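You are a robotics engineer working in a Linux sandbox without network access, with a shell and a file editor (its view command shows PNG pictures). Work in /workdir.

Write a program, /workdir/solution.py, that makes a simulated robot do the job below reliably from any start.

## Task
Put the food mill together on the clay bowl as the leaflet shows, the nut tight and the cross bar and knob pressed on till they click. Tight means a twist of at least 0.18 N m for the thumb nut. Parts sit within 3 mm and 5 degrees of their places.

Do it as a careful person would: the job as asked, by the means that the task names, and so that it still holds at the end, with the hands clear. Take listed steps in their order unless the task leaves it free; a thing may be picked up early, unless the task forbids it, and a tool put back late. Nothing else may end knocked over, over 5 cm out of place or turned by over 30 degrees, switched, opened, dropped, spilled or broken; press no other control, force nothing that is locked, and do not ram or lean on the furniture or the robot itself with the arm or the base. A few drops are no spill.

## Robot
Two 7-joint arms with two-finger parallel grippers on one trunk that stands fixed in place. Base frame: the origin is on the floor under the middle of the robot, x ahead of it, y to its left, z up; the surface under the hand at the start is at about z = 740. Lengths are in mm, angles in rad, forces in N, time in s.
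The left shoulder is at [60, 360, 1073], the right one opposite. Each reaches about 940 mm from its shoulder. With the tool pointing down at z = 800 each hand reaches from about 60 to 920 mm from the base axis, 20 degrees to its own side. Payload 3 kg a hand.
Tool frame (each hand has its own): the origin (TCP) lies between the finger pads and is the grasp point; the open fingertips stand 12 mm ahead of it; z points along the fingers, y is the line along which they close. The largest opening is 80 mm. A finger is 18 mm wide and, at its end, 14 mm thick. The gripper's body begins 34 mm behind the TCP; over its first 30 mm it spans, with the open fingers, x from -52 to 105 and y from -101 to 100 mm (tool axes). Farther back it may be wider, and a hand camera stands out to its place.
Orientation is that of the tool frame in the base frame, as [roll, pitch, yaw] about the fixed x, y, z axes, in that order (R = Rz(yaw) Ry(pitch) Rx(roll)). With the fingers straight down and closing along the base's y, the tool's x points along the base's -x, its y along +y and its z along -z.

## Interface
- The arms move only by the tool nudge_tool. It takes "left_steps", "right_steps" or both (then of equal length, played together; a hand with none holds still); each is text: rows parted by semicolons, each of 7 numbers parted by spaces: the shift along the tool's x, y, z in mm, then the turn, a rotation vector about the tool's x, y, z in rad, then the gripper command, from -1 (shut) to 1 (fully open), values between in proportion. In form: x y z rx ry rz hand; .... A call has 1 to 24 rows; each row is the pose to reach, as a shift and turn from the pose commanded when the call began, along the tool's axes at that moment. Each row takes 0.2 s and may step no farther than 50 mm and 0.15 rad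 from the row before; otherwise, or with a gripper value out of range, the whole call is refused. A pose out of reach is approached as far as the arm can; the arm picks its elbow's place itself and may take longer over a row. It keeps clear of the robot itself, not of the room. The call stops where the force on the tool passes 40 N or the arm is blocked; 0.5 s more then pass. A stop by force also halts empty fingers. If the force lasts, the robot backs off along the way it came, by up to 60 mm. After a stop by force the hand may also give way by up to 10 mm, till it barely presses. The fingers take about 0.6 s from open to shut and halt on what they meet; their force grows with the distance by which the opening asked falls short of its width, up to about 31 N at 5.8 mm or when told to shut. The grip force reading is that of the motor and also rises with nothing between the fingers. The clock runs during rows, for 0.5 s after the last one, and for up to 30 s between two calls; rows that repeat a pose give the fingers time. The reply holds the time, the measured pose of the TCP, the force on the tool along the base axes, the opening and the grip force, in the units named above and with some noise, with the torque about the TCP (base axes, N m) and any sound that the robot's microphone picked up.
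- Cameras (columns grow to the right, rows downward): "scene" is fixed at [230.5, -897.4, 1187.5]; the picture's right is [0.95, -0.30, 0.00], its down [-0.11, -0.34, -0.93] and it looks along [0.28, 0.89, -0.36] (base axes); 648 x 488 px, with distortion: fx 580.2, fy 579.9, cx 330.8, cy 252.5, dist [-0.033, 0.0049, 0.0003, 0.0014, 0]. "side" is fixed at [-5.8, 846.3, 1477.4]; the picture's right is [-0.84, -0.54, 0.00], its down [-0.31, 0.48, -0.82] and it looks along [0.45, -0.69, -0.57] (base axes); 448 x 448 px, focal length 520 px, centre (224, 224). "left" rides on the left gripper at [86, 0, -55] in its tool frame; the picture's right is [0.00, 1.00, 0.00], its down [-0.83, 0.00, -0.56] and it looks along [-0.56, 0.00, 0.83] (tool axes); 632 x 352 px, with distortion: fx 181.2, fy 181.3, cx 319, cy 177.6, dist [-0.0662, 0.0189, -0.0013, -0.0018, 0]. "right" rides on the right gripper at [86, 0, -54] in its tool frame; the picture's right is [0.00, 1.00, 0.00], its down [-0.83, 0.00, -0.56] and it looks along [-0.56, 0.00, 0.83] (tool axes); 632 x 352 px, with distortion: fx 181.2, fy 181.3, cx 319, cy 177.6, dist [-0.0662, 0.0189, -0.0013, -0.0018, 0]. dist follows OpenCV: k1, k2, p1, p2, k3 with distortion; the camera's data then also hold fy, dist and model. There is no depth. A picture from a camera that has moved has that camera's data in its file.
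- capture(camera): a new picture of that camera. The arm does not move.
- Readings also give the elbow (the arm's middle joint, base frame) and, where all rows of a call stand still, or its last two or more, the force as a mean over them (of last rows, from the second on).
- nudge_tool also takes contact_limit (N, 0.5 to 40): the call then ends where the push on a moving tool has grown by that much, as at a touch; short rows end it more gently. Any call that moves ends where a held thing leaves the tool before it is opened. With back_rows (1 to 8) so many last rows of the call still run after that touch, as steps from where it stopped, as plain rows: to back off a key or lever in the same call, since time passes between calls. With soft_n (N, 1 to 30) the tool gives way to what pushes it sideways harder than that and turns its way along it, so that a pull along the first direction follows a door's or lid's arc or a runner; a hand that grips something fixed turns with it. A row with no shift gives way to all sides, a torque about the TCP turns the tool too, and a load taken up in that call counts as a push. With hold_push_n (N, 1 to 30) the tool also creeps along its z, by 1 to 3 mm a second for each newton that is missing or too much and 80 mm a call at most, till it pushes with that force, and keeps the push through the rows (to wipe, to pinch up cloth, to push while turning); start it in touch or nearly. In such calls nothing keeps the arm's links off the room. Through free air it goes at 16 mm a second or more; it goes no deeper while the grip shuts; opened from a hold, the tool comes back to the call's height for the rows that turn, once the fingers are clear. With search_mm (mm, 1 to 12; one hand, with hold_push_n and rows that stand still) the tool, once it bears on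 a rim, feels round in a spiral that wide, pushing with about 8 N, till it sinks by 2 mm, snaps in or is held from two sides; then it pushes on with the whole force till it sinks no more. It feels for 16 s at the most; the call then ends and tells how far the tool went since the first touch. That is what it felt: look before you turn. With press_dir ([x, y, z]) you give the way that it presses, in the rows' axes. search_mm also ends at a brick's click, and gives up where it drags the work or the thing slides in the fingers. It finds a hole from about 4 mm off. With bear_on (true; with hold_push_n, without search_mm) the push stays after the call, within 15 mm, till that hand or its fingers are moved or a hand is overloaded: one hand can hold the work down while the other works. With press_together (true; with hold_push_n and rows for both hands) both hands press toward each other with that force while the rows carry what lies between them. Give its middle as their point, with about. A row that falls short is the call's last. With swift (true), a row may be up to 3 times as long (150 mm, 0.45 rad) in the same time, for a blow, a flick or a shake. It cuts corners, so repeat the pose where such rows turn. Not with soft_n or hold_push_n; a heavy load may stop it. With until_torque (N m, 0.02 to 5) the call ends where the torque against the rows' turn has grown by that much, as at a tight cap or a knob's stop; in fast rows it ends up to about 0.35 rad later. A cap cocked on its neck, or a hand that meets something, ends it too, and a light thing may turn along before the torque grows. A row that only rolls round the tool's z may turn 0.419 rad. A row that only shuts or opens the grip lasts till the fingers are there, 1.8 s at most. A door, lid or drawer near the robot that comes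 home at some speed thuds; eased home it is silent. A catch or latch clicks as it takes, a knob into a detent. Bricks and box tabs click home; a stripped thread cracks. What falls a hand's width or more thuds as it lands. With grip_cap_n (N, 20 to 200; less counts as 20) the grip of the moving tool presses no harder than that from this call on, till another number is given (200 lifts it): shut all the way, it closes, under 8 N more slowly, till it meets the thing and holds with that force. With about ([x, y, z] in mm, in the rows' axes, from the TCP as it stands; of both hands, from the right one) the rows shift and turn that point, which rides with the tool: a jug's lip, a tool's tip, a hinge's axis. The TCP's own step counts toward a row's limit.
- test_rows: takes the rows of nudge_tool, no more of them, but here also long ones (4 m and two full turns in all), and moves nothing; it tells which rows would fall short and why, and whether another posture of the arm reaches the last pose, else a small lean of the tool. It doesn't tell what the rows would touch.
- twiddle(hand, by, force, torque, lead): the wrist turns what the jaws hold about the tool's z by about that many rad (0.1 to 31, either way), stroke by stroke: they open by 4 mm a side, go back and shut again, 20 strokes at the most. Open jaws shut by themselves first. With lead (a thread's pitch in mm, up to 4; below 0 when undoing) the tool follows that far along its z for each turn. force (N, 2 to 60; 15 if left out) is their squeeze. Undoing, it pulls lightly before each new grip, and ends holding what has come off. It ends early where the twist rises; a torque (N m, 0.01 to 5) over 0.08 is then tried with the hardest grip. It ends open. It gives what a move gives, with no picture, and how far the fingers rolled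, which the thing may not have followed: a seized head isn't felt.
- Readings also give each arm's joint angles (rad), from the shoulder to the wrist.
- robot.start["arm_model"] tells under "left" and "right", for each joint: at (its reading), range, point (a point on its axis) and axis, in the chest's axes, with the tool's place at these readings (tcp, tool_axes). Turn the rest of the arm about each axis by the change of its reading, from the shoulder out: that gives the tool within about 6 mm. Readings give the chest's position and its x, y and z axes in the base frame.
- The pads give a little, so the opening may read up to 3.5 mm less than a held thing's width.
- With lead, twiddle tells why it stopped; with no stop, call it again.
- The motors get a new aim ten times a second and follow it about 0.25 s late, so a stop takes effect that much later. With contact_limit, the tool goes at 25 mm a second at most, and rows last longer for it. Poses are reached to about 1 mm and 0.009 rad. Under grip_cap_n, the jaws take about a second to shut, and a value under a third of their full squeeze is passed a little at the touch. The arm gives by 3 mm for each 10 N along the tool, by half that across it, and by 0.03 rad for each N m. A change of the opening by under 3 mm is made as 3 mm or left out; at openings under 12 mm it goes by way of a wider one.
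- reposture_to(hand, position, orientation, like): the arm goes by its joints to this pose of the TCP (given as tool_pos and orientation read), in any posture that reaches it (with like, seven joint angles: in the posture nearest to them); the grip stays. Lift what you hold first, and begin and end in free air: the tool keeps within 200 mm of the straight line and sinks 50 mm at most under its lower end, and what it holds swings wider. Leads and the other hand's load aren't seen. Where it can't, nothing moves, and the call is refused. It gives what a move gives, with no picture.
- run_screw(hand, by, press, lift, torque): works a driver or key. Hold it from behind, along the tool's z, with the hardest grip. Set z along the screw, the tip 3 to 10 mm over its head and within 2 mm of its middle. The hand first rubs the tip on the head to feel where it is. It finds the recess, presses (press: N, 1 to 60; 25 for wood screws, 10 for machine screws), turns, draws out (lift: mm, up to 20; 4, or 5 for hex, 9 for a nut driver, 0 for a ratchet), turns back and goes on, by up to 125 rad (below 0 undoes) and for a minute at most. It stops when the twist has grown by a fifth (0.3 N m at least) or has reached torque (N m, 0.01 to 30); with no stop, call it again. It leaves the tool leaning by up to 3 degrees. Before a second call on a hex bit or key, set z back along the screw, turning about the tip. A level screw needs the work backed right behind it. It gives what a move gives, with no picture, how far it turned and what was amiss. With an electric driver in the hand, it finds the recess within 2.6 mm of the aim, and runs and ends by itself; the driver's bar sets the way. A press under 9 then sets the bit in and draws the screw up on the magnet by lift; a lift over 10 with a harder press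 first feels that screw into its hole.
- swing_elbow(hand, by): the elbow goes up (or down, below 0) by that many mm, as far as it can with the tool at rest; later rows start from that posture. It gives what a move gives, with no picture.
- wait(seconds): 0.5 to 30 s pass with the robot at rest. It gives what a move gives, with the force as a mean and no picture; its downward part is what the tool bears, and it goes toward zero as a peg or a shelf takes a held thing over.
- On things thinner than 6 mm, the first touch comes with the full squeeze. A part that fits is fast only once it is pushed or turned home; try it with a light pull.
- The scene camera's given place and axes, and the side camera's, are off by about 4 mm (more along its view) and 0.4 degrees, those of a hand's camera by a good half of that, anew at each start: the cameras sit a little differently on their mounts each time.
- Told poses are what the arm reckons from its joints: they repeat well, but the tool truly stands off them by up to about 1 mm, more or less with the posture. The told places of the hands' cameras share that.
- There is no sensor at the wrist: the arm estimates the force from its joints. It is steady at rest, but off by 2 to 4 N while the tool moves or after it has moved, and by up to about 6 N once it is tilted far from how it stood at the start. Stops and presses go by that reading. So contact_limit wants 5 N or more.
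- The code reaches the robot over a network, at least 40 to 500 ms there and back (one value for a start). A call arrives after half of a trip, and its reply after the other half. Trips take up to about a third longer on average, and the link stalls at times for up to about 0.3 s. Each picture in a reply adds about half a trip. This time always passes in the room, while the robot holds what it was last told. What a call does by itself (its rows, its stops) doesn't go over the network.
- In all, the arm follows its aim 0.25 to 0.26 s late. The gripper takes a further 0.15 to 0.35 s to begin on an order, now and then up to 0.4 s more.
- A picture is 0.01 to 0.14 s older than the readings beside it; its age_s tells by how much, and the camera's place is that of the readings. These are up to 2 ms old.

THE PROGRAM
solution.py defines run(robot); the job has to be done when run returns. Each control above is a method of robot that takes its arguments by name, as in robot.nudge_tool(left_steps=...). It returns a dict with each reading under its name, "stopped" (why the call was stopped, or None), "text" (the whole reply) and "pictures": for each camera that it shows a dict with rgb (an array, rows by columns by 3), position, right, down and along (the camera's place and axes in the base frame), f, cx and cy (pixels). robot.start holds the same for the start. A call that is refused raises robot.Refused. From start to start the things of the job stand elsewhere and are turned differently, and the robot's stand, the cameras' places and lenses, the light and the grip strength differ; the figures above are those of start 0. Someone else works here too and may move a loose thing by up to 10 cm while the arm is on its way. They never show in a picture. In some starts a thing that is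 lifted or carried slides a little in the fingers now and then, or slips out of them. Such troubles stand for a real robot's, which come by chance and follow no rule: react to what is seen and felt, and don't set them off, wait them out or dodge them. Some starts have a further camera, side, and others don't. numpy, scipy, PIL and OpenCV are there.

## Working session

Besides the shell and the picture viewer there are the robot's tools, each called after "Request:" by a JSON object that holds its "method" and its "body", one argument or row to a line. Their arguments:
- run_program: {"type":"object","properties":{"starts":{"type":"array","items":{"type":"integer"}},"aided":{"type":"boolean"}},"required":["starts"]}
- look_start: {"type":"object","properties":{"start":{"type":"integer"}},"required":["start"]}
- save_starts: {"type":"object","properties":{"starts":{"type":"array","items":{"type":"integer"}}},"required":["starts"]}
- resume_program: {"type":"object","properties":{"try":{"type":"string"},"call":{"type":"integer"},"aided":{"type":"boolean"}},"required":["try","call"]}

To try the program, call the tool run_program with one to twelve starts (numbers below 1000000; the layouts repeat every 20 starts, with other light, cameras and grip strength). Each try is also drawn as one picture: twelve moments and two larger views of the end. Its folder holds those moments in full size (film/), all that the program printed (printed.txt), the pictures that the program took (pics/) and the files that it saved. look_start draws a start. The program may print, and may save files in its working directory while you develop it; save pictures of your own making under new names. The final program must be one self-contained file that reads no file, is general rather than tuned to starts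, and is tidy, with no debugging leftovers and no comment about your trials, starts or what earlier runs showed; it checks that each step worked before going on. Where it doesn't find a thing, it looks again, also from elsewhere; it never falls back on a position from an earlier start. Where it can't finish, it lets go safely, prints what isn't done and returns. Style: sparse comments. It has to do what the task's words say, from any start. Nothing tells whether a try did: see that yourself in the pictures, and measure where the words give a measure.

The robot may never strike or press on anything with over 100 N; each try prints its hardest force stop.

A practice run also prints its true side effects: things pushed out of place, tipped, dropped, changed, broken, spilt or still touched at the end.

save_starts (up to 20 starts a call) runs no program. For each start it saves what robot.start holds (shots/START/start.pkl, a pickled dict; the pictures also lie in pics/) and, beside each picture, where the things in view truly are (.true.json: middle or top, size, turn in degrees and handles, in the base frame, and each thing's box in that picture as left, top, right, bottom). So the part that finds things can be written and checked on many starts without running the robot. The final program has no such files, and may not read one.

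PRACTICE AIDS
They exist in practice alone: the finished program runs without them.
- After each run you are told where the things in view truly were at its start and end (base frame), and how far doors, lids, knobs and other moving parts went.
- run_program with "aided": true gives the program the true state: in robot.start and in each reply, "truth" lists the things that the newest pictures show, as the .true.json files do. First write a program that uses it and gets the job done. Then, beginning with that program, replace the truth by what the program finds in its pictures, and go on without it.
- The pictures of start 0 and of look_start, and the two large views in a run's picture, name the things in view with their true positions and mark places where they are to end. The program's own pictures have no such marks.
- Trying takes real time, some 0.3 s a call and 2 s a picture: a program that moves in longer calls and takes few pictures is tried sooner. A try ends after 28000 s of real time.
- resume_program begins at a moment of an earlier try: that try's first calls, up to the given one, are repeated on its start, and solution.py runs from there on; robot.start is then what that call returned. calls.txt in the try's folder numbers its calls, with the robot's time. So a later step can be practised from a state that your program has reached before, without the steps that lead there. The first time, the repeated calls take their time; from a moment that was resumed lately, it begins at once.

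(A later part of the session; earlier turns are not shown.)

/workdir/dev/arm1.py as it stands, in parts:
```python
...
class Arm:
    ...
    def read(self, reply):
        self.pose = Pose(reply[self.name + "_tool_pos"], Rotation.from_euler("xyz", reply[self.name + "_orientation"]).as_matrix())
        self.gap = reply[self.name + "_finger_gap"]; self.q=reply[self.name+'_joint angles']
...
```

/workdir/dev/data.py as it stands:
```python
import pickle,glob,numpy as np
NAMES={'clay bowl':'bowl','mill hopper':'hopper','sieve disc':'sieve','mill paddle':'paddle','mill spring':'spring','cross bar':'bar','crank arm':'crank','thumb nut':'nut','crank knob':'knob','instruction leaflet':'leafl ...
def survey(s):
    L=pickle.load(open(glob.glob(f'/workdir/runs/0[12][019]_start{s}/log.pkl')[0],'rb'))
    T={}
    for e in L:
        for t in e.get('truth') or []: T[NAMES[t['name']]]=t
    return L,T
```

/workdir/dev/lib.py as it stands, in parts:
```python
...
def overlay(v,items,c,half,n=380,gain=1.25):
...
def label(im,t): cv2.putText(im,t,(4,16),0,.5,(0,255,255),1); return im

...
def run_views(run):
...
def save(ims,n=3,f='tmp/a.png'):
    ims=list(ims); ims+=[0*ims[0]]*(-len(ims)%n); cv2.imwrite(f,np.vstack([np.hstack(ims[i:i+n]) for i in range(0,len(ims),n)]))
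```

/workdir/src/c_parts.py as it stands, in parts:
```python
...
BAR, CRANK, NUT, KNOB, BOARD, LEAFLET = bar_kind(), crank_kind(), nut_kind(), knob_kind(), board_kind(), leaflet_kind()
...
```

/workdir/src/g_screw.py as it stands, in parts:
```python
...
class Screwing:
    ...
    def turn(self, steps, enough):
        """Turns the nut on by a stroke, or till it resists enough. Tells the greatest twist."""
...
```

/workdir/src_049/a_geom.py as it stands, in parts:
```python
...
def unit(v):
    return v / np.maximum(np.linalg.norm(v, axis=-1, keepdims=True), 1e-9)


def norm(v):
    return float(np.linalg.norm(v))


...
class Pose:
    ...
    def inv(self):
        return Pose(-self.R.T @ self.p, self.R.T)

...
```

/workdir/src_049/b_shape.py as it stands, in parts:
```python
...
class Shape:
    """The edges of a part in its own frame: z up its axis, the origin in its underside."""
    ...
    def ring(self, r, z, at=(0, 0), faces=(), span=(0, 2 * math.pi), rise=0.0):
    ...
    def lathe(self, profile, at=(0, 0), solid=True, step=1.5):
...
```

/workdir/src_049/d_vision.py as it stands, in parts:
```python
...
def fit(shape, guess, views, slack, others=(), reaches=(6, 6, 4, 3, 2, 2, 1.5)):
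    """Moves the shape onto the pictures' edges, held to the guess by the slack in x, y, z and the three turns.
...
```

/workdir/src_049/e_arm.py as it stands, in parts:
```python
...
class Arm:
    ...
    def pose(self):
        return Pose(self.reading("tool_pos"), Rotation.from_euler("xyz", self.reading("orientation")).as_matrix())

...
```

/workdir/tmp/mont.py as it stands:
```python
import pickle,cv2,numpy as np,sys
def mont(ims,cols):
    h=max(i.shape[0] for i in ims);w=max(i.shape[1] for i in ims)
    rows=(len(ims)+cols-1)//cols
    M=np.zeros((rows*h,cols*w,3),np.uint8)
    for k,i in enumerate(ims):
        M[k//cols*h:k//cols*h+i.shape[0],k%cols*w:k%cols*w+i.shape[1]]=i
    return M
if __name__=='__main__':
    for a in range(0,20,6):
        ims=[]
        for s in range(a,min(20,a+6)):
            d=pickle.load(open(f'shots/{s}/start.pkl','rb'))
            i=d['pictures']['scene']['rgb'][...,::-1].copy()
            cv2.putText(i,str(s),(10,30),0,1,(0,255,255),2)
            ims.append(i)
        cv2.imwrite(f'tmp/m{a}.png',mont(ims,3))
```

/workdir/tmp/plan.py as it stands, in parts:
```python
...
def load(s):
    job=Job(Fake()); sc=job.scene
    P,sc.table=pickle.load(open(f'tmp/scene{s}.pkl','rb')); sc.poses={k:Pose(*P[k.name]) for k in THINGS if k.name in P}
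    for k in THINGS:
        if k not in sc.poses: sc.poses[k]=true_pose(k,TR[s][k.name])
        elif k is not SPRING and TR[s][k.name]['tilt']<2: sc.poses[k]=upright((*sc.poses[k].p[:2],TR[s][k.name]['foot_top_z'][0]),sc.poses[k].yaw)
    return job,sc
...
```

```bash
cd /workdir; for s in 97 98 99; do echo == $s; grep -v '^      \.' runs/053_start$s/log.txt | awk '/inspect nut/{f=1} f' | grep -v -e 'mill hopper' -e options -e 'search' -e hold | awk '!(/stroke/ && $4>3 && $4<26 && !r){print} /twist/{r=1}' | cut -c1-170; done
```

```text
== 97
 558.7 #304 inspect nut 0.65 1.55 (588.6 163.0 884.9 y-44.1 t0.0,0.0) (589.1 163.5 884.5 y-44.1 t-1.1,1.0)  TRUE(589.0 163.0 885 y50 t0)
 592.0 #321 stroke 1 [0.03 0.03] 13.20 
 599.2 #326 stroke 2 [0.00 0.00] 13.20 
 605.9 #331 stroke 3 [0.00 0.01] 13.20 
 787.2 #463 stroke 28 [-0.02 0.02 0.07 0.03 -0.00 0.02] 7.00 
 801.9 #478 stroke 29 [0.05 0.09 0.09 0.07 0.06 0.07] 7.00 
 814.8 #491 stroke 30 [0.16 0.11 0.10 0.25] 7.00 
 831.6 #506 stroke 31 [0.01 0.08 0.07 0.08 0.15 0.17 0.16 0.19] 13.20 
 839.6 #513 stroke 32 [0.14 0.15 0.37] 13.60 
 849.9 #521 stroke 33 [-0.05 0.05 0.18 0.45] 14.10 
 859.0 #528 stroke 34 [0.17 0.20 0.29] 13.40 
 874.6 #535 elbow right [297.00 -328.10 1294.90] 
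 889.6 #543 refine paddle 0.81 (589.7 164.1 797.9 y88.4 t0.2,-0.2)  TRUE(591.0 163.0 797 y-92 t0)
 889.6 #543 refine crank 0.66 (589.5 164.7 872.1 y-91.3 t0.0,0.0)  TRUE(589.6 163.7 871 y-91 t0)
 889.6 #543 twist crank 0.26  TRUE(589.6 163.7 871 y-91 t0)
 895.9 #547 inspect nut 0.72 1.56 (589.6 163.9 879.3 y-44.8 t0.0,0.0) (589.8 163.4 878.9 y-44.8 t-0.4,0.3)  TRUE(590.0 163.0 879 y-79 t0)
 953.0 #579 stroke 4 [0.03 0.03] 13.00 
 959.4 #583 stroke 5 [0.18] 13.40 
 985.3 #605 stroke 8 [-0.02 -0.02 -0.02 -0.04 -0.02 -0.00] 7.00 
 999.7 #620 stroke 9 [-0.01 0.03 0.03 0.05 0.08 0.01] 7.00 
1014.4 #634 stroke 10 [-0.00 0.12 0.02 0.17 0.30] 7.00 
1031.3 #649 stroke 11 [0.07 0.09 0.13 0.15 0.15 0.14 0.03 -0.06] 13.20 
1039.5 #656 stroke 12 [0.21 0.24 0.29] 13.60 
1049.8 #664 stroke 13 [0.21 -0.05 0.22 0.56] 14.30 
1061.8 #674 stroke 14 [0.18 0.19 0.22 0.05 -0.04 -0.08] 13.20 
1070.0 #681 stroke 15 [-0.04 0.22 0.60] 14.30 
1079.6 #688 stroke 16 [0.01 0.14 0.65] 14.30 
1107.5 #702 refine paddle 0.77 (593.5 163.4 797.7 y82.3 t0.2,-0.2)  TRUE(594.0 163.0 797 y-98 t0)
1107.5 #702 refine crank 0.68 (593.5 163.8 872.1 y-97.1 t0.1,-0.0)  TRUE(594.1 163.4 871 y-97 t0)
1107.5 #702 twist crank 0.61  TRUE(594.1 163.4 871 y-97 t0)
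1113.6 #706 inspect nut 0.73 1.56 (593.3 163.4 879.1 y-46.0 t0.0,0.0) (593.7 163.2 879.3 y-46.0 t-0.2,0.1)  TRUE(594.0 163.0 879 y-93 t0)
1133.9 #716 grasp knob (537.5 -122.2 768.2 y0.0 t0.1,-0.0)  TRUE(539.0 -122.0 740 y106 t0)
1150.8 #726 refine crank 0.59 (593.7 163.9 872.3 y-97.2 t0.1,-0.0)  TRUE(594.1 163.4 871 y-97 t0)
1150.8 #726 seat knob (585.2 96.5 880.3 y-91.0 t0.0,0.0) (585.2 96.8 908.2 y-91.0 t-0.2,0.1)  TRUE(585.0 96.0 917 y14 t0)
1160.8 #731 down knob [0.00 0.00 0.00] 0.29  TRUE(585.0 96.0 917 y14 t0)
1163.2 #732 press 14  (586.1 96.2 908.9 y-91.0 t-0.7,0.2) 
1166.1 #733 press 18 heard: snap (586.0 95.5 907.5 y-91.0 t-0.8,0.2) 
1172.2 #739 inspect knob 0.66 1.42 (585.1 96.9 880.4 y-91.0 t0.0,0.0) (585.1 96.6 880.5 y-91.0 t0.8,-0.8)  TRUE(586.0 96.0 879 y15 t0)
1184.8 #747 refine crank 0.54 (592.8 162.5 871.9 y-97.8 t0.1,-0.0)  TRUE(592.5 163.5 871 y-96 t0)
1184.8 #747 off knob [8.17 -0.63 -0.00]  TRUE(586.0 96.0 879 y15 t0)
1189.0 #749 grasp knob (583.5 95.2 907.9 y-15.9 t-0.0,-0.0)  TRUE(586.0 96.0 879 y15 t0)
1208.2 #761 refine crank 0.61 (593.6 163.2 872.5 y-92.0 t0.0,0.0)  TRUE(594.2 162.7 871 y-92 t0)
1208.2 #761 off knob [1.08 -0.03 -0.00]  TRUE(592.0 95.0 879 y14 t0)
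1217.3 #768 bowl bowl 0.56 (589.8 163.6 740.8 y0.0 t0.0,0.0) [-4.02 -0.02 -51.08]  TRUE(591.0 163.0 740 y-91 t0)
1217.3 #768 off bar [-4.02 -0.02 -0.00]  TRUE(595.0 163.0 861 y-91 t0)
1221.0 #770 grasp bar (595.2 218.4 875.4 y-91.0 t-0.0,-0.0)  TRUE(595.0 163.0 861 y-91 t0)
1235.8 #782 bowl bowl 0.56 (589.8 163.5 740.6 y0.0 t0.0,0.1) [0.40 -0.76 -51.19]  TRUE(591.0 163.0 740 y-91 t0)
1235.8 #782 off bar [0.40 -0.76 -0.00]  TRUE(590.0 164.0 861 y-91 t0)
== 98
 437.7 #248 inspect nut 0.69 1.55 (494.6 219.0 886.6 y-74.1 t0.0,0.0) (494.9 219.7 886.2 y-74.1 t-0.2,-0.1)  TRUE(496.0 220.0 885 y-6 t0)
 469.2 #266 stroke 1 [0.02 0.02] 12.60 
 476.1 #271 stroke 2 [0.01 0.02] 12.60 
 483.0 #276 stroke 3 [0.01 0.01] 12.60 
 645.2 #391 stroke 26 [0.01 0.14] 12.90 
 652.9 #396 stroke 27 [-0.07 0.15] 12.90 
 678.9 #418 stroke 30 [0.03 0.03 0.02 -0.00 -0.00 -0.06] 7.00 
 693.9 #433 stroke 31 [0.10 0.12 0.10 0.06 -0.02 0.26] 7.00 
 709.5 #448 stroke 32 [0.08 0.07 0.12 0.11 0.15 0.18 0.22 0.24] 13.70 
 718.8 #456 stroke 33 [0.20 0.24 0.23 0.31] 13.70 
 726.5 #462 stroke 34 [-0.03 0.34] 13.70 
 734.1 #468 stroke 35 [0.02 0.36] 13.70 
 747.2 #475 elbow right [286.00 -287.80 1297.90] 
 762.2 #483 refine paddle 0.72 (495.7 218.9 797.9 y105.3 t0.1,-0.0)  TRUE(496.0 219.0 797 y-75 t0)
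 762.2 #483 refine crank 0.53 (495.8 218.3 872.2 y-74.7 t-0.0,0.1)  TRUE(496.3 218.6 871 y-75 t0)
 762.2 #483 twist crank 0.07  TRUE(496.3 218.6 871 y-75 t0)
 768.4 #487 inspect nut 0.62 1.44 (495.8 218.8 879.9 y-74.3 t0.0,0.0) (495.8 219.2 879.2 y-74.4 t-0.6,0.5)  TRUE(496.0 219.0 879 y-116 t0)
 824.7 #519 stroke 4 [0.02 0.02] 12.90 
 832.6 #524 stroke 5 [0.09 -0.11] 13.20 
 839.6 #529 stroke 6 [0.10 0.23] 13.70 
 866.1 #551 stroke 9 [0.09 0.07 0.09 -0.11 -0.07 -0.07] 7.00 
 878.4 #563 stroke 10 [0.16 0.20 0.37] 7.00 
 894.4 #578 stroke 11 [0.05 0.10 0.12 0.14 0.16 0.23 0.25 0.27] 13.70 
 903.1 #585 stroke 12 [0.23 0.21 0.29] 14.00 
 912.2 #592 stroke 13 [0.09 0.05 0.35] 14.00 
 921.1 #599 stroke 14 [0.14 0.05 0.39] 14.00 
 947.4 #613 refine paddle 0.68 (497.9 217.7 797.7 y103.8 t-0.0,0.0)  TRUE(498.0 217.0 797 y-77 t0)
 947.4 #613 refine crank 0.57 (497.3 218.5 872.0 y-75.5 t-0.0,0.1)  TRUE(497.8 217.7 871 y-76 t0)
 947.4 #613 twist crank 0.68  TRUE(497.8 217.7 871 y-76 t0)
 953.6 #617 inspect nut 0.61 1.43 (497.9 218.0 879.8 y-75.0 t0.0,0.0) (498.0 218.1 879.4 y-75.0 t-0.6,0.2)  TRUE(498.0 217.0 879 y-126 t0)
 978.7 #629 grasp knob (459.3 -265.7 769.2 y75.0 t-0.1,-0.0)  TRUE(460.0 -265.0 740 y105 t0)
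 995.6 #639 refine crank 0.51 (495.9 216.8 873.6 y-76.3 t-0.2,0.1)  TRUE(497.8 217.7 871 y-76 t0)
 995.6 #639 seat knob (512.0 150.7 881.8 y-74.9 t0.0,0.0) (511.0 150.8 910.1 y0.1 t0.1,-0.0)  TRUE(515.0 154.0 916 y29 t0)
1006.0 #644 down knob [0.00 0.00 0.00] -0.37  TRUE(515.0 154.0 916 y29 t0)
1008.4 #645 press 14 heard: snap (511.5 151.3 908.7 y0.3 t-0.0,0.1) 
1014.5 #651 inspect knob 0.54 1.25 (512.0 150.4 881.7 y-74.8 t0.0,0.0) (512.1 150.3 880.5 y-74.8 t0.2,1.7)  TRUE(514.0 151.0 879 y30 t0)
1032.1 #660 refine crank 0.60 (497.4 217.6 872.3 y-76.1 t-0.2,0.1)  TRUE(496.8 216.7 871 y-76 t0)
1032.1 #660 off knob [1.37 0.33 -0.00]  TRUE(514.0 151.0 879 y30 t0)
1041.4 #667 bowl bowl 0.60 (495.0 220.5 740.2 y0.0 t-0.1,0.1) [-2.49 2.50 -51.23]  TRUE(495.0 220.0 740 y13 t0)
1041.4 #667 off bar [-2.49 2.50 -0.00]  TRUE(497.0 217.0 861 y-75 t0)
1047.3 #671 grasp bar (482.9 271.5 875.0 y-75.0 t-0.0,-0.0)  TRUE(497.0 217.0 861 y-75 t0)
1062.0 #683 bowl bowl 0.59 (494.8 220.6 740.5 y0.0 t-0.0,0.1) [-1.42 0.04 -51.18]  TRUE(495.0 220.0 740 y13 t0)
1062.0 #683 off bar [-1.42 0.04 -0.00]  TRUE(496.0 220.0 861 y-76 t0)
1067.9 #687 grasp bar (482.4 274.2 875.2 y-75.8 t-0.0,-0.0)  TRUE(496.0 220.0 861 y-76 t0)
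1082.9 #699 bowl bowl 0.57 (494.8 220.6 740.4 y0.0 t-0.0,0.1) [-0.38 -0.42 -51.22]  TRUE(495.0 220.0 740 y13 t0)
1082.9 #699 off bar [-0.38 -0.42 -0.00]  TRUE(495.0 220.0 861 y-76 t0)
== 99
 495.9 #255 inspect nut 0.68 1.56 (658.3 134.2 885.3 y-60.2 t0.0,0.0) (658.3 134.1 885.2 y-60.2 t-0.8,0.6)  TRUE(659.0 134.0 885 y-68 t0)
 533.4 #272 stroke 1 [0.03 0.01] 13.00 
 541.0 #277 stroke 2 [-0.00 0.02] 13.00 
 548.4 #282 stroke 3 [0.03 0.02] 13.00 
 725.0 #397 stroke 26 [0.00 0.01] 13.00 
 733.4 #402 stroke 27 [0.03 0.12] 13.30 
 739.8 #406 stroke 28 [0.20] 13.30 
 770.0 #428 stroke 31 [0.03 -0.02 -0.01 -0.01 0.02 -0.03] 7.00 
 784.4 #440 stroke 32 [0.08 0.05 0.25] 7.00 
 802.6 #455 stroke 33 [0.04 0.10 0.12 0.10 0.15 0.14 0.16 0.20] 13.60 
 811.7 #462 stroke 34 [0.15 0.20 0.38] 13.90 
 822.1 #469 stroke 35 [0.01 0.26 0.48] 14.20 
 833.1 #476 stroke 36 [0.03 0.14 0.35] 13.90 
 850.4 #483 elbow right [309.10 -307.80 1277.80] 
 867.0 #491 refine paddle 0.81 (659.7 132.7 797.8 y87.7 t0.1,0.1)  TRUE(660.0 132.0 797 y87 t0)
 867.0 #491 refine crank 0.67 (659.6 133.4 872.2 y-91.6 t0.0,0.1)  TRUE(660.2 132.7 871 y-92 t0)
 867.0 #491 twist crank 0.76  TRUE(660.2 132.7 871 y-92 t0)
 873.9 #495 inspect nut 0.71 1.60 (659.6 133.3 879.5 y-60.9 t0.0,0.0) (659.8 132.7 879.3 y-60.9 t-0.3,0.1)  TRUE(660.0 132.0 879 y173 t0)
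 934.0 #524 stroke 4 [0.01 -0.00] 13.00 
 942.9 #529 stroke 5 [-0.01 0.13] 13.30 
 949.1 #533 stroke 6 [0.18] 13.60 
 978.0 #555 stroke 9 [-0.01 -0.04 -0.03 -0.04 -0.07 -0.00] 7.00 
 993.1 #568 stroke 10 [0.02 0.08 0.20 0.34] 7.00 
1011.3 #583 stroke 11 [0.03 0.07 0.14 0.14 0.15 0.15 0.20 0.24] 13.60 
1019.6 #589 stroke 12 [0.25 0.31] 13.60 
1029.6 #596 stroke 13 [0.01 0.23 0.44] 14.20 
1040.2 #603 stroke 14 [0.11 0.23 0.33] 13.90 
1070.4 #617 refine paddle 0.78 (661.0 132.4 797.8 y86.0 t0.1,0.1)  TRUE(662.0 132.0 797 y86 t0)
1070.4 #617 refine crank 0.67 (660.8 133.0 872.3 y-92.8 t0.1,0.1)  TRUE(661.8 132.7 871 y-93 t0)
1070.4 #617 twist crank 1.24  TRUE(661.8 132.7 871 y-93 t0)
1077.2 #621 inspect nut 0.73 1.62 (660.9 132.7 879.2 y-62.7 t0.0,0.0) (661.2 132.1 879.1 y-62.7 t-0.3,0.2)  TRUE(662.0 132.0 879 y171 t0)
1102.7 #633 grasp knob (538.7 -337.9 768.1 y75.0 t0.0,0.2)  TRUE(539.0 -338.0 740 y-124 t0)
1121.6 #643 refine crank 0.51 (660.4 131.5 872.1 y-93.0 t-0.1,0.1)  TRUE(661.8 132.7 871 y-93 t0)
1121.6 #643 seat knob (656.8 63.6 880.2 y-93.1 t0.0,0.0) (657.1 63.5 908.3 y-18.1 t0.2,-0.1)  TRUE(657.0 66.0 918 y143 t0)
1133.0 #648 down knob [0.00 0.00 0.00] -0.23  TRUE(657.0 66.0 918 y143 t0)
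1136.1 #649 press 14 heard: snap (658.2 64.0 906.8 y-18.1 t-0.2,-0.2) 
1143.2 #655 inspect knob 0.50 1.19 (656.6 63.5 880.4 y-93.0 t0.0,0.0) (656.2 63.9 879.7 y-93.0 t0.4,1.5)  TRUE(657.0 64.0 879 y143 t0)
1162.2 #663 refine crank 0.61 (660.2 132.3 872.2 y-93.0 t-0.1,0.1)  TRUE(660.8 131.7 871 y-93 t0)
1162.2 #663 off knob [0.20 -0.03 -0.00]  TRUE(657.0 64.0 879 y143 t0)
1172.9 #670 bowl bowl 0.64 (659.3 135.9 740.7 y0.0 t0.0,0.1) [-1.17 2.77 -51.29]  TRUE(660.0 136.0 740 y-91 t0)
1172.9 #670 off bar [-1.17 2.77 -0.00]  TRUE(661.0 132.0 861 y-93 t0)
1177.0 #672 grasp bar (663.4 187.5 875.5 y-93.0 t-0.0,-0.0)  TRUE(661.0 132.0 861 y-93 t0)
1193.8 #684 bowl bowl 0.62 (659.2 135.7 740.8 y0.0 t-0.0,0.1) [-1.59 -0.39 -51.25]  TRUE(660.0 136.0 740 y-91 t0)
1193.8 #684 off bar [-1.59 -0.39 -0.00]  TRUE(661.0 135.0 861 y-94 t0)
1200.3 #688 grasp bar (664.5 190.4 875.6 y-93.8 t-0.0,-0.0)  TRUE(661.0 135.0 861 y-94 t0)
1217.0 #700 bowl bowl 0.62 (659.2 135.7 740.8 y0.0 t0.0,0.1) [0.32 0.24 -51.21]  TRUE(660.0 136.0 740 y-91 t0)
1217.0 #700 off bar [0.32 0.24 -0.00]  TRUE(659.0 135.0 861 y-93 t0)
```

```bash
cd /workdir && for s in 56 63; do echo == $s; grep -v '^      \.' runs/053_start$s/log.txt | sed -n '13,$p' | cut -c1-210; done
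```

```text
== 56
  75.7 #28 search crank 0.94 (453.0 -442.2 740.0 y-8.9 t-0.1,0.1)  TRUE(453.7 -441.7 740 y-9 t0)
  89.0 #34 grasp crank (520.1 -452.7 763.0 y81.1 t-3.9,-24.5)  TRUE(453.7 -441.7 740 y-9 t0)
  97.5 #38 SLIP crank (452.9 -376.9 843.6 y4.5 t-1.8,17.8)  TRUE(453.7 -441.7 740 y-9 t0)
 110.6 #46 search crank 0.74 (451.6 -388.8 753.3 y146.8 t-29.5,-47.6)  TRUE(457.1 -379.6 733 y-31 t108)
 126.5 #55 search nut 1.11 (662.0 -326.5 739.8 y-0.0 t-0.1,0.0)  TRUE(662.0 -327.0 740 y-139 t0)
 131.1 #58 grasp nut (662.0 -326.5 754.8 y0.0 t-25.0,0.0)  TRUE(662.0 -327.0 740 y-139 t0)
 166.2 #74 search nut 1.12 (342.6 -33.7 742.0 y0.0 t-5.0,-15.7)  TRUE(342.0 -36.0 737 y-59 t15)
 172.8 #80 search nut 1.13 (342.3 -34.5 742.1 y-0.0 t-4.4,-13.3)  TRUE(342.0 -36.0 737 y-59 t15)
 190.0 #87 grasp nut (341.0 -38.3 758.2 y-91.6 t-3.6,26.8)  TRUE(342.0 -36.0 737 y-59 t15)
 218.9 #102 search nut 0.76 (355.8 212.9 752.1 y114.9 t52.0,24.2)  TRUE(363.0 216.0 735 y-65 t90)
 218.9 #102 options nut 26 [] 
 218.9 #102 relays nut 1 [[7.50 right] [7.60 right]] 
 238.1 #111 search nut 0.98 (372.3 221.0 752.2 y115.3 t51.8,24.5)  TRUE(363.0 216.0 735 y-65 t90)
 238.1 #111 options nut 28 [] 
 238.1 #111 relays nut 0 [[6.30 right] [6.40 right]] 
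 246.5 #118 search nut 0.99 (372.2 221.4 752.1 y113.9 t52.4,23.3)  TRUE(363.0 216.0 735 y-65 t90)
 250.8 #122 grasp nut (357.8 214.9 755.6 y23.9 t-24.0,-10.7)  TRUE(363.0 216.0 735 y-65 t90)
 264.9 #128 hold nut (-1.1 -0.0 16.4 y90.0 t-16.7,-0.0) [0.62 (-1.2 -0.1 16.6 y90.0 t-16.5,0.0)] [0.77 (2.2 -0.1 17.7 y90.0 t-1.4,-0.0)] 
 282.7 #139 search nut 1.07 (509.0 -276.3 739.0 y-0.0 t-0.0,-0.0)  TRUE(509.0 -277.0 775 y-83 t163)
 289.6 #145 search nut 1.09 (508.9 -276.3 739.0 y0.0 t-0.1,-0.0)  TRUE(509.0 -277.0 775 y-83 t163)
 298.0 #151 search knob 1.14 (579.4 -378.0 740.9 y0.0 t-0.0,0.0)  TRUE(579.0 -378.0 740 y-38 t0)
 311.6 #157 grasp knob (579.4 -378.0 769.9 y105.0 t6.4,-24.0)  TRUE(579.0 -378.0 740 y-38 t0)
 340.1 #171 search knob 1.23 (298.4 -460.1 752.0 y77.7 t55.3,-12.0)  TRUE(579.0 -378.0 740 y-38 t0)
 347.1 #177 search knob 1.22 (298.4 -459.9 751.9 y77.8 t55.3,-12.0)  TRUE(579.0 -378.0 740 y-38 t0)
 347.1 #177 options knob 16 [] 
 347.1 #177 relays knob 0 [[5.10 right] [5.50 right]] 
 368.1 #186 search knob 1.23 (299.1 -459.7 751.8 y77.7 t55.3,-12.0)  TRUE(579.0 -378.0 740 y-38 t0)
 372.1 #189 grasp knob (327.5 -465.9 758.7 y167.7 t25.3,-5.5)  TRUE(579.0 -378.0 740 y-38 t0)
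 395.5 #197 hold knob (2.5 0.0 30.1 y90.0 t0.2,-0.0) [0.91 (2.5 -0.0 29.8 y90.0 t0.2,0.0)] [0.99 (2.5 -3.0 28.9 y90.0 t0.2,-5.7)] 
 403.9 #202 elbow right [300.90 -333.00 1290.80] 
 416.1 #209 search knob 1.18 (548.7 -314.3 740.5 y0.0 t0.0,-0.0)  TRUE(579.0 -378.0 740 y-38 t0)
== 63
  80.3 #28 search crank 1.09 (492.6 202.0 739.9 y10.7 t0.1,-0.2)  TRUE(492.9 202.6 740 y11 t0)
  90.1 #33 grasp crank (559.5 214.5 762.7 y-79.3 t-4.5,24.3)  TRUE(492.9 202.6 740 y11 t0)
 125.3 #49 search crank 0.82 (616.3 219.6 750.7 y0.8 t-0.2,-56.8)  TRUE(618.7 234.0 739 y-180 t90)
 125.3 #49 options crank 0 [] 
 142.0 #58 search nut 1.06 (850.0 -220.8 740.2 y-0.0 t-0.2,-0.0)  TRUE(850.0 -220.0 740 y159 t0)
 149.7 #69 search nut 1.05 (850.2 -220.8 739.7 y0.0 t-0.3,-0.0)  TRUE(850.0 -220.0 740 y159 t0)
 157.5 #80 search nut 1.04 (850.2 -220.8 740.1 y0.0 t-0.5,-0.1)  TRUE(850.0 -220.0 740 y159 t0)
 165.2 #91 search knob 1.20 (694.7 -213.2 740.6 y-0.0 t-0.2,0.1)  TRUE(695.0 -212.0 740 y27 t0)
 174.7 #95 grasp knob (694.6 -213.2 769.6 y75.0 t-6.6,-24.0)  TRUE(695.0 -212.0 740 y27 t0)
 211.0 #111 search knob 1.19 (726.6 -139.8 750.9 y3.4 t3.3,-56.5)  TRUE(727.0 -158.0 734 y-175 t81)
 218.3 #117 search knob 1.14 (726.2 -140.1 751.3 y3.4 t3.3,-56.5)  TRUE(727.0 -158.0 734 y-175 t81)
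 218.3 #117 options knob 40 [] 
 218.3 #117 relays knob 0 [[4.90 right] [4.90 right]] 
 231.4 #122 elbow right [352.00 -363.90 1220.00] 
 234.4 #126 search knob 1.11 (726.4 -140.1 751.7 y3.3 t3.2,-56.5)  TRUE(727.0 -158.0 734 y-175 t81)
 238.7 #129 grasp knob (728.0 -169.0 758.9 y93.3 t1.4,-25.4)  TRUE(727.0 -158.0 734 y-175 t81)
 252.1 #135 hold knob (2.7 0.0 29.8 y90.0 t-0.2,-0.0) [0.98 (2.7 -0.0 29.8 y90.0 t-0.2,0.0)] [0.98 (2.7 -0.0 29.8 y90.0 t-0.3,0.1)] 
 270.8 #146 search knob 1.18 (543.7 -420.0 740.9 y-15.0 t-0.1,0.0)  TRUE(544.0 -419.0 740 y174 t0)
```

```bash
cd /workdir && grep -l -i crack runs/*/log.txt runs/*/printed.txt; cat > tmp/nu.py <<'E'
exec(open('dev/lib.py').read())
R=run_views('053_start56'); L=pickle.load(open('runs/053_start56/log.pkl','rb')); ims=[]
for n in (55,74,102,111,118,139):
    e=[e for e in L if e['tag']=='note' and e['n']==n and e['a'][0]=='search'][0]; pose=Pose(*e['a'][3])
    D=[d for d in R if n-5<=d['n']<=n]
    print(n,[ (d['n'],d['T'].get('nut') and (d['T']['nut']['centre'],d['T']['nut']['tilt'])) for d in D])
    ims+=[label(overlay(D[-1]['v'],[],pose(NUT.middle),26,n=320),str(n)),label(overlay(D[-1]['v'],[(NUT.shape,pose)],pose(NUT.middle),26,n=320),str(n))]
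save(ims,4)
E
python3 tmp/nu.py
```

```text
55 [(51, ([662.0, -327.0, 747.0], 0)), (53, ([662.0, -327.0, 747.0], 0)), (55, ([662.0, -327.0, 747.0], 0))]
74 [(70, ([342.0, -36.0, 749.0], 15)), (72, ([342.0, -36.0, 749.0], 15)), (74, ([342.0, -36.0, 749.0], 15))]
102 [(98, ([363.0, 216.0, 752.0], 90)), (100, ([363.0, 216.0, 752.0], 90)), (102, ([363.0, 216.0, 752.0], 90))]
111 [(107, ([363.0, 216.0, 752.0], 90)), (109, ([363.0, 216.0, 752.0], 90)), (111, ([363.0, 216.0, 752.0], 90))]
118 [(114, ([363.0, 216.0, 752.0], 90)), (116, ([363.0, 216.0, 752.0], 90)), (118, ([363.0, 216.0, 752.0], 90))]
139 [(135, None), (137, None), (139, None)]
```

View /workdir/tmp/a.png

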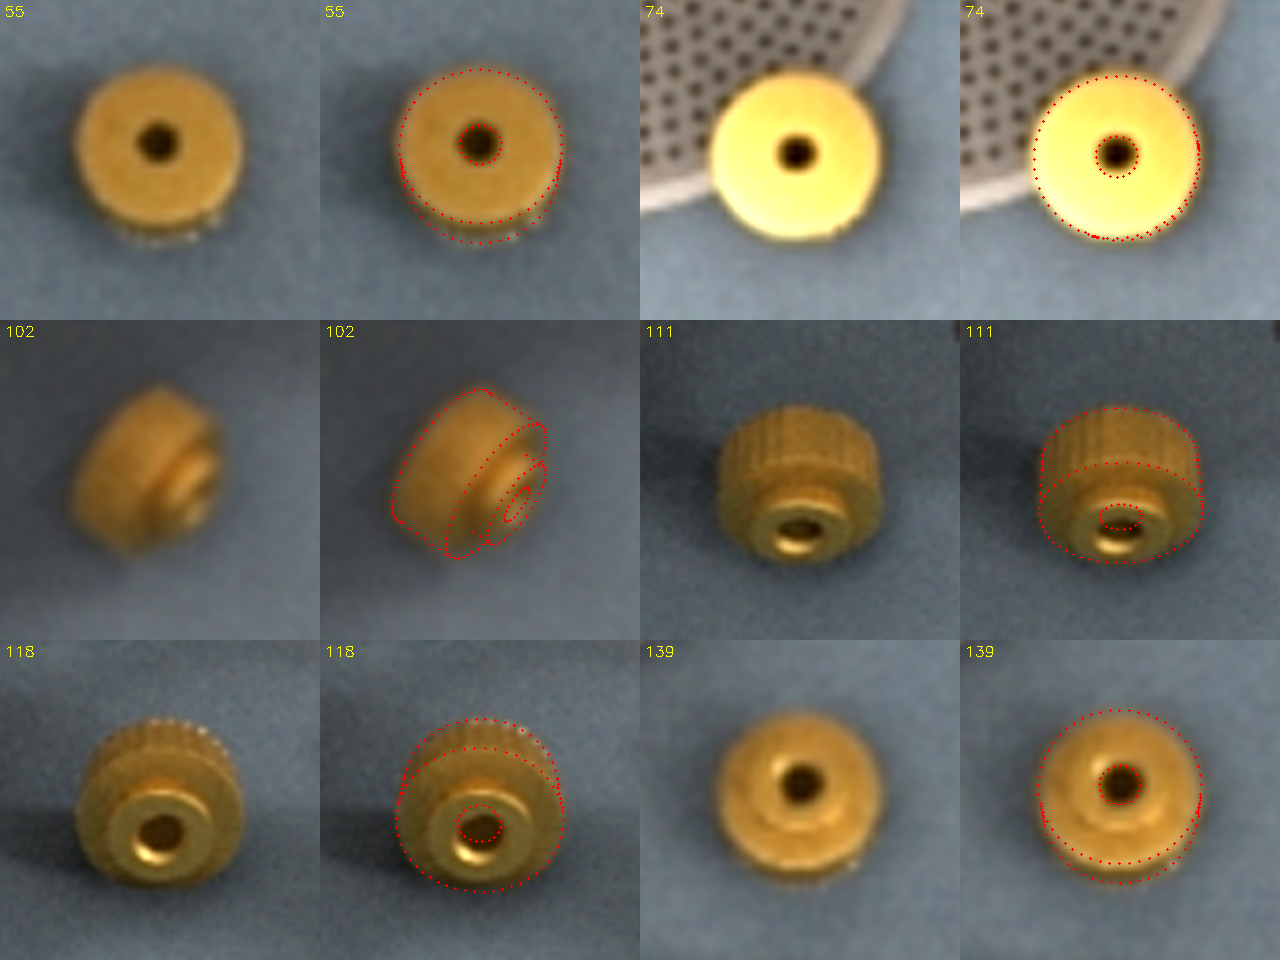

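```bash
cd /workdir && cat > tmp/nu2.py <<'E'
exec(open('dev/lib.py').read())
COL=Shape().ring(7.5,0).lathe([(7.5,0),(7.5,4),(12.8,4),(12.8,15)])
COL.bands=COL.bands[:0]
for run in sys.argv[1:]:
    R=run_views(run); L=pickle.load(open(f'runs/{run}/log.pkl','rb')); prev=0
    for e in L:
        if e['tag']=='note' and e['a'][0]=='search' and e['a'][1]=='nut' and e['a'][3] is not None:
            n=e['n']; pose=Pose(*e['a'][3]); D=[d for d in R if n-6<=d['n']<=n][-3:]
            if D[-1]['p'][2]>1000 or e['a'][2]<.52: continue
            V=[d['v'] for d in D]; t=D[-1]['T'].get('nut')
            fl=pose@Pose((0,0,17),turn([np.pi,0,0]))
            shown=min((pose,fl),key=lambda p:np.mean([p.inv(v.pose.p)[2] for v in V]))
            out=''
            s0,q=fit(NUT.shape,shown,V,(2,2,2,.05,.05,.05))
            for z in (-2,0,2):
                s,_=fit(COL,shown@Pose((0,0,z)),V,(.5,.5,.5,.01,.01,.01),reaches=(2,1.5)); out+=' %.2f'%s
            s1,_=fit(COL,q,V,(.5,.5,.5,.01,.01,.01),reaches=(2,1.5))
            print(run,n,'tilt %.0f true %s'%(np.degrees(pose.tilt),t and t['tilt']),'same' if shown is pose else 'flip','elev',[round(np.degrees(np.arcsin(-unit(shown.inv(v.pose.p))[2]))) for v in V],'d %.0f'%norm(V[-1].pose.p-pose.p),out,'| %.2f %.2f'%(s0,s1),flush=True)
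E
(python3 tmp/nu2.py 053_start56 053_start63 051_start69 051_start91 051_start90 051_start56 051_start63 > tmp/o1 & python3 tmp/nu2.py 052_start9{2,3,4,5,6} 053_start9{7,8,9} 050_start{85,86,87,88,114} > tmp/o2; wait; cat tmp/o1 tmp/o2)
```

```text
053_start56 55 tilt 0 true 0 flip elev [64, 64, 70] d 229  0.01 0.01 0.03 | 0.53 0.01
053_start56 74 tilt 17 true 15 flip elev [69, 72, 84] d 232  0.12 0.15 0.17 | 0.60 0.13
053_start56 80 tilt 14 true 15 flip elev [76, 64, 81] d 226  0.10 0.16 0.17 | 0.59 0.11
053_start56 102 tilt 90 true 90 same elev [30, -1, 18] d 220  0.18 0.34 0.13 | 0.46 0.38
053_start56 111 tilt 90 true 90 flip elev [27, 27, 37] d 135  0.41 0.29 0.23 | 0.56 0.48
053_start56 118 tilt 90 true 90 flip elev [42, 43, 59] d 128  0.58 0.41 0.31 | 0.57 0.58
053_start56 139 tilt 0 true None flip elev [64, 65, 70] d 229  0.13 0.33 0.40 | 0.67 0.39
053_start56 145 tilt 0 true None flip elev [65, 64, 70] d 229  0.30 0.44 0.47 | 0.70 0.46
053_start63 58 tilt 0 true 0 flip elev [57, 57, 59] d 250  0.03 0.00 0.00 | 0.49 0.01
053_start63 69 tilt 0 true 0 flip elev [58, 59, 61] d 246  0.02 0.00 0.01 | 0.49 0.00
053_start63 80 tilt 0 true 0 flip elev [58, 58, 59] d 250  0.03 0.00 0.00 | 0.47 0.01
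051_start69 88 tilt 0 true 0 flip elev [64, 64, 70] d 233  0.00 0.00 0.01 | 0.53 0.00
051_start69 108 tilt 90 true 90 same elev [29, -4, 15] d 226  0.07 0.24 0.12 | 0.44 0.23
051_start91 93 tilt 0 true 0 flip elev [64, 64, 70] d 233  0.01 0.03 0.04 | 0.55 0.02
051_start90 42 tilt 0 true 0 flip elev [64, 64, 70] d 227  0.00 0.01 0.02 | 0.52 0.00
051_start90 63 tilt 0 true 0 flip elev [65, 67, 74] d 221  0.01 0.02 0.05 | 0.51 0.02
051_start56 56 tilt 0 true 0 flip elev [64, 64, 70] d 229  0.02 0.02 0.05 | 0.53 0.02
051_start56 76 tilt 0 true 0 flip elev [66, 60, 67] d 233  0.01 0.04 0.03 | 0.55 0.01
051_start63 92 tilt 0 true 0 flip elev [58, 58, 60] d 246  0.02 0.00 0.00 | 0.50 0.00
052_start92 293 tilt 0 true 0 flip elev [56, 56, 49] d 144  0.12 0.02 0.03 | 0.48 0.06
052_start93 231 tilt 0 true 0 flip elev [56, 56, 49] d 143  0.07 0.07 0.11 | 0.47 0.06
052_start94 240 tilt 0 true 0 flip elev [56, 56, 49] d 144  0.12 0.02 0.02 | 0.48 0.08
052_start95 271 tilt 0 true 0 flip elev [55, 55, 47] d 136  0.13 0.01 0.00 | 0.53 0.08
052_start96 259 tilt 0 true 0 flip elev [56, 56, 49] d 141  0.05 0.01 0.01 | 0.49 0.01
053_start97 285 tilt 0 true 0 flip elev [56, 56, 49] d 141  0.02 0.00 0.00 | 0.47 0.00
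053_start98 224 tilt 0 true 0 flip elev [56, 57, 49] d 142  0.04 0.08 0.13 | 0.49 0.05
053_start99 232 tilt 0 true 0 flip elev [56, 56, 49] d 137  0.01 0.00 0.00 | 0.52 0.00
050_start85 441 tilt 0 true 0 flip elev [55, 56, 48] d 140  0.05 0.05 0.05 | 0.44 0.05
050_start85 456 tilt 0 true 0 flip elev [72, 62, 74] d 224  0.00 0.01 0.01 | 0.52 0.01
050_start85 463 tilt 0 true 0 flip elev [56, 56, 48] d 141  0.07 0.00 0.00 | 0.43 0.05
050_start114 274 tilt 0 true 0 flip elev [55, 56, 48] d 141  0.09 0.01 0.03 | 0.44 0.04
```

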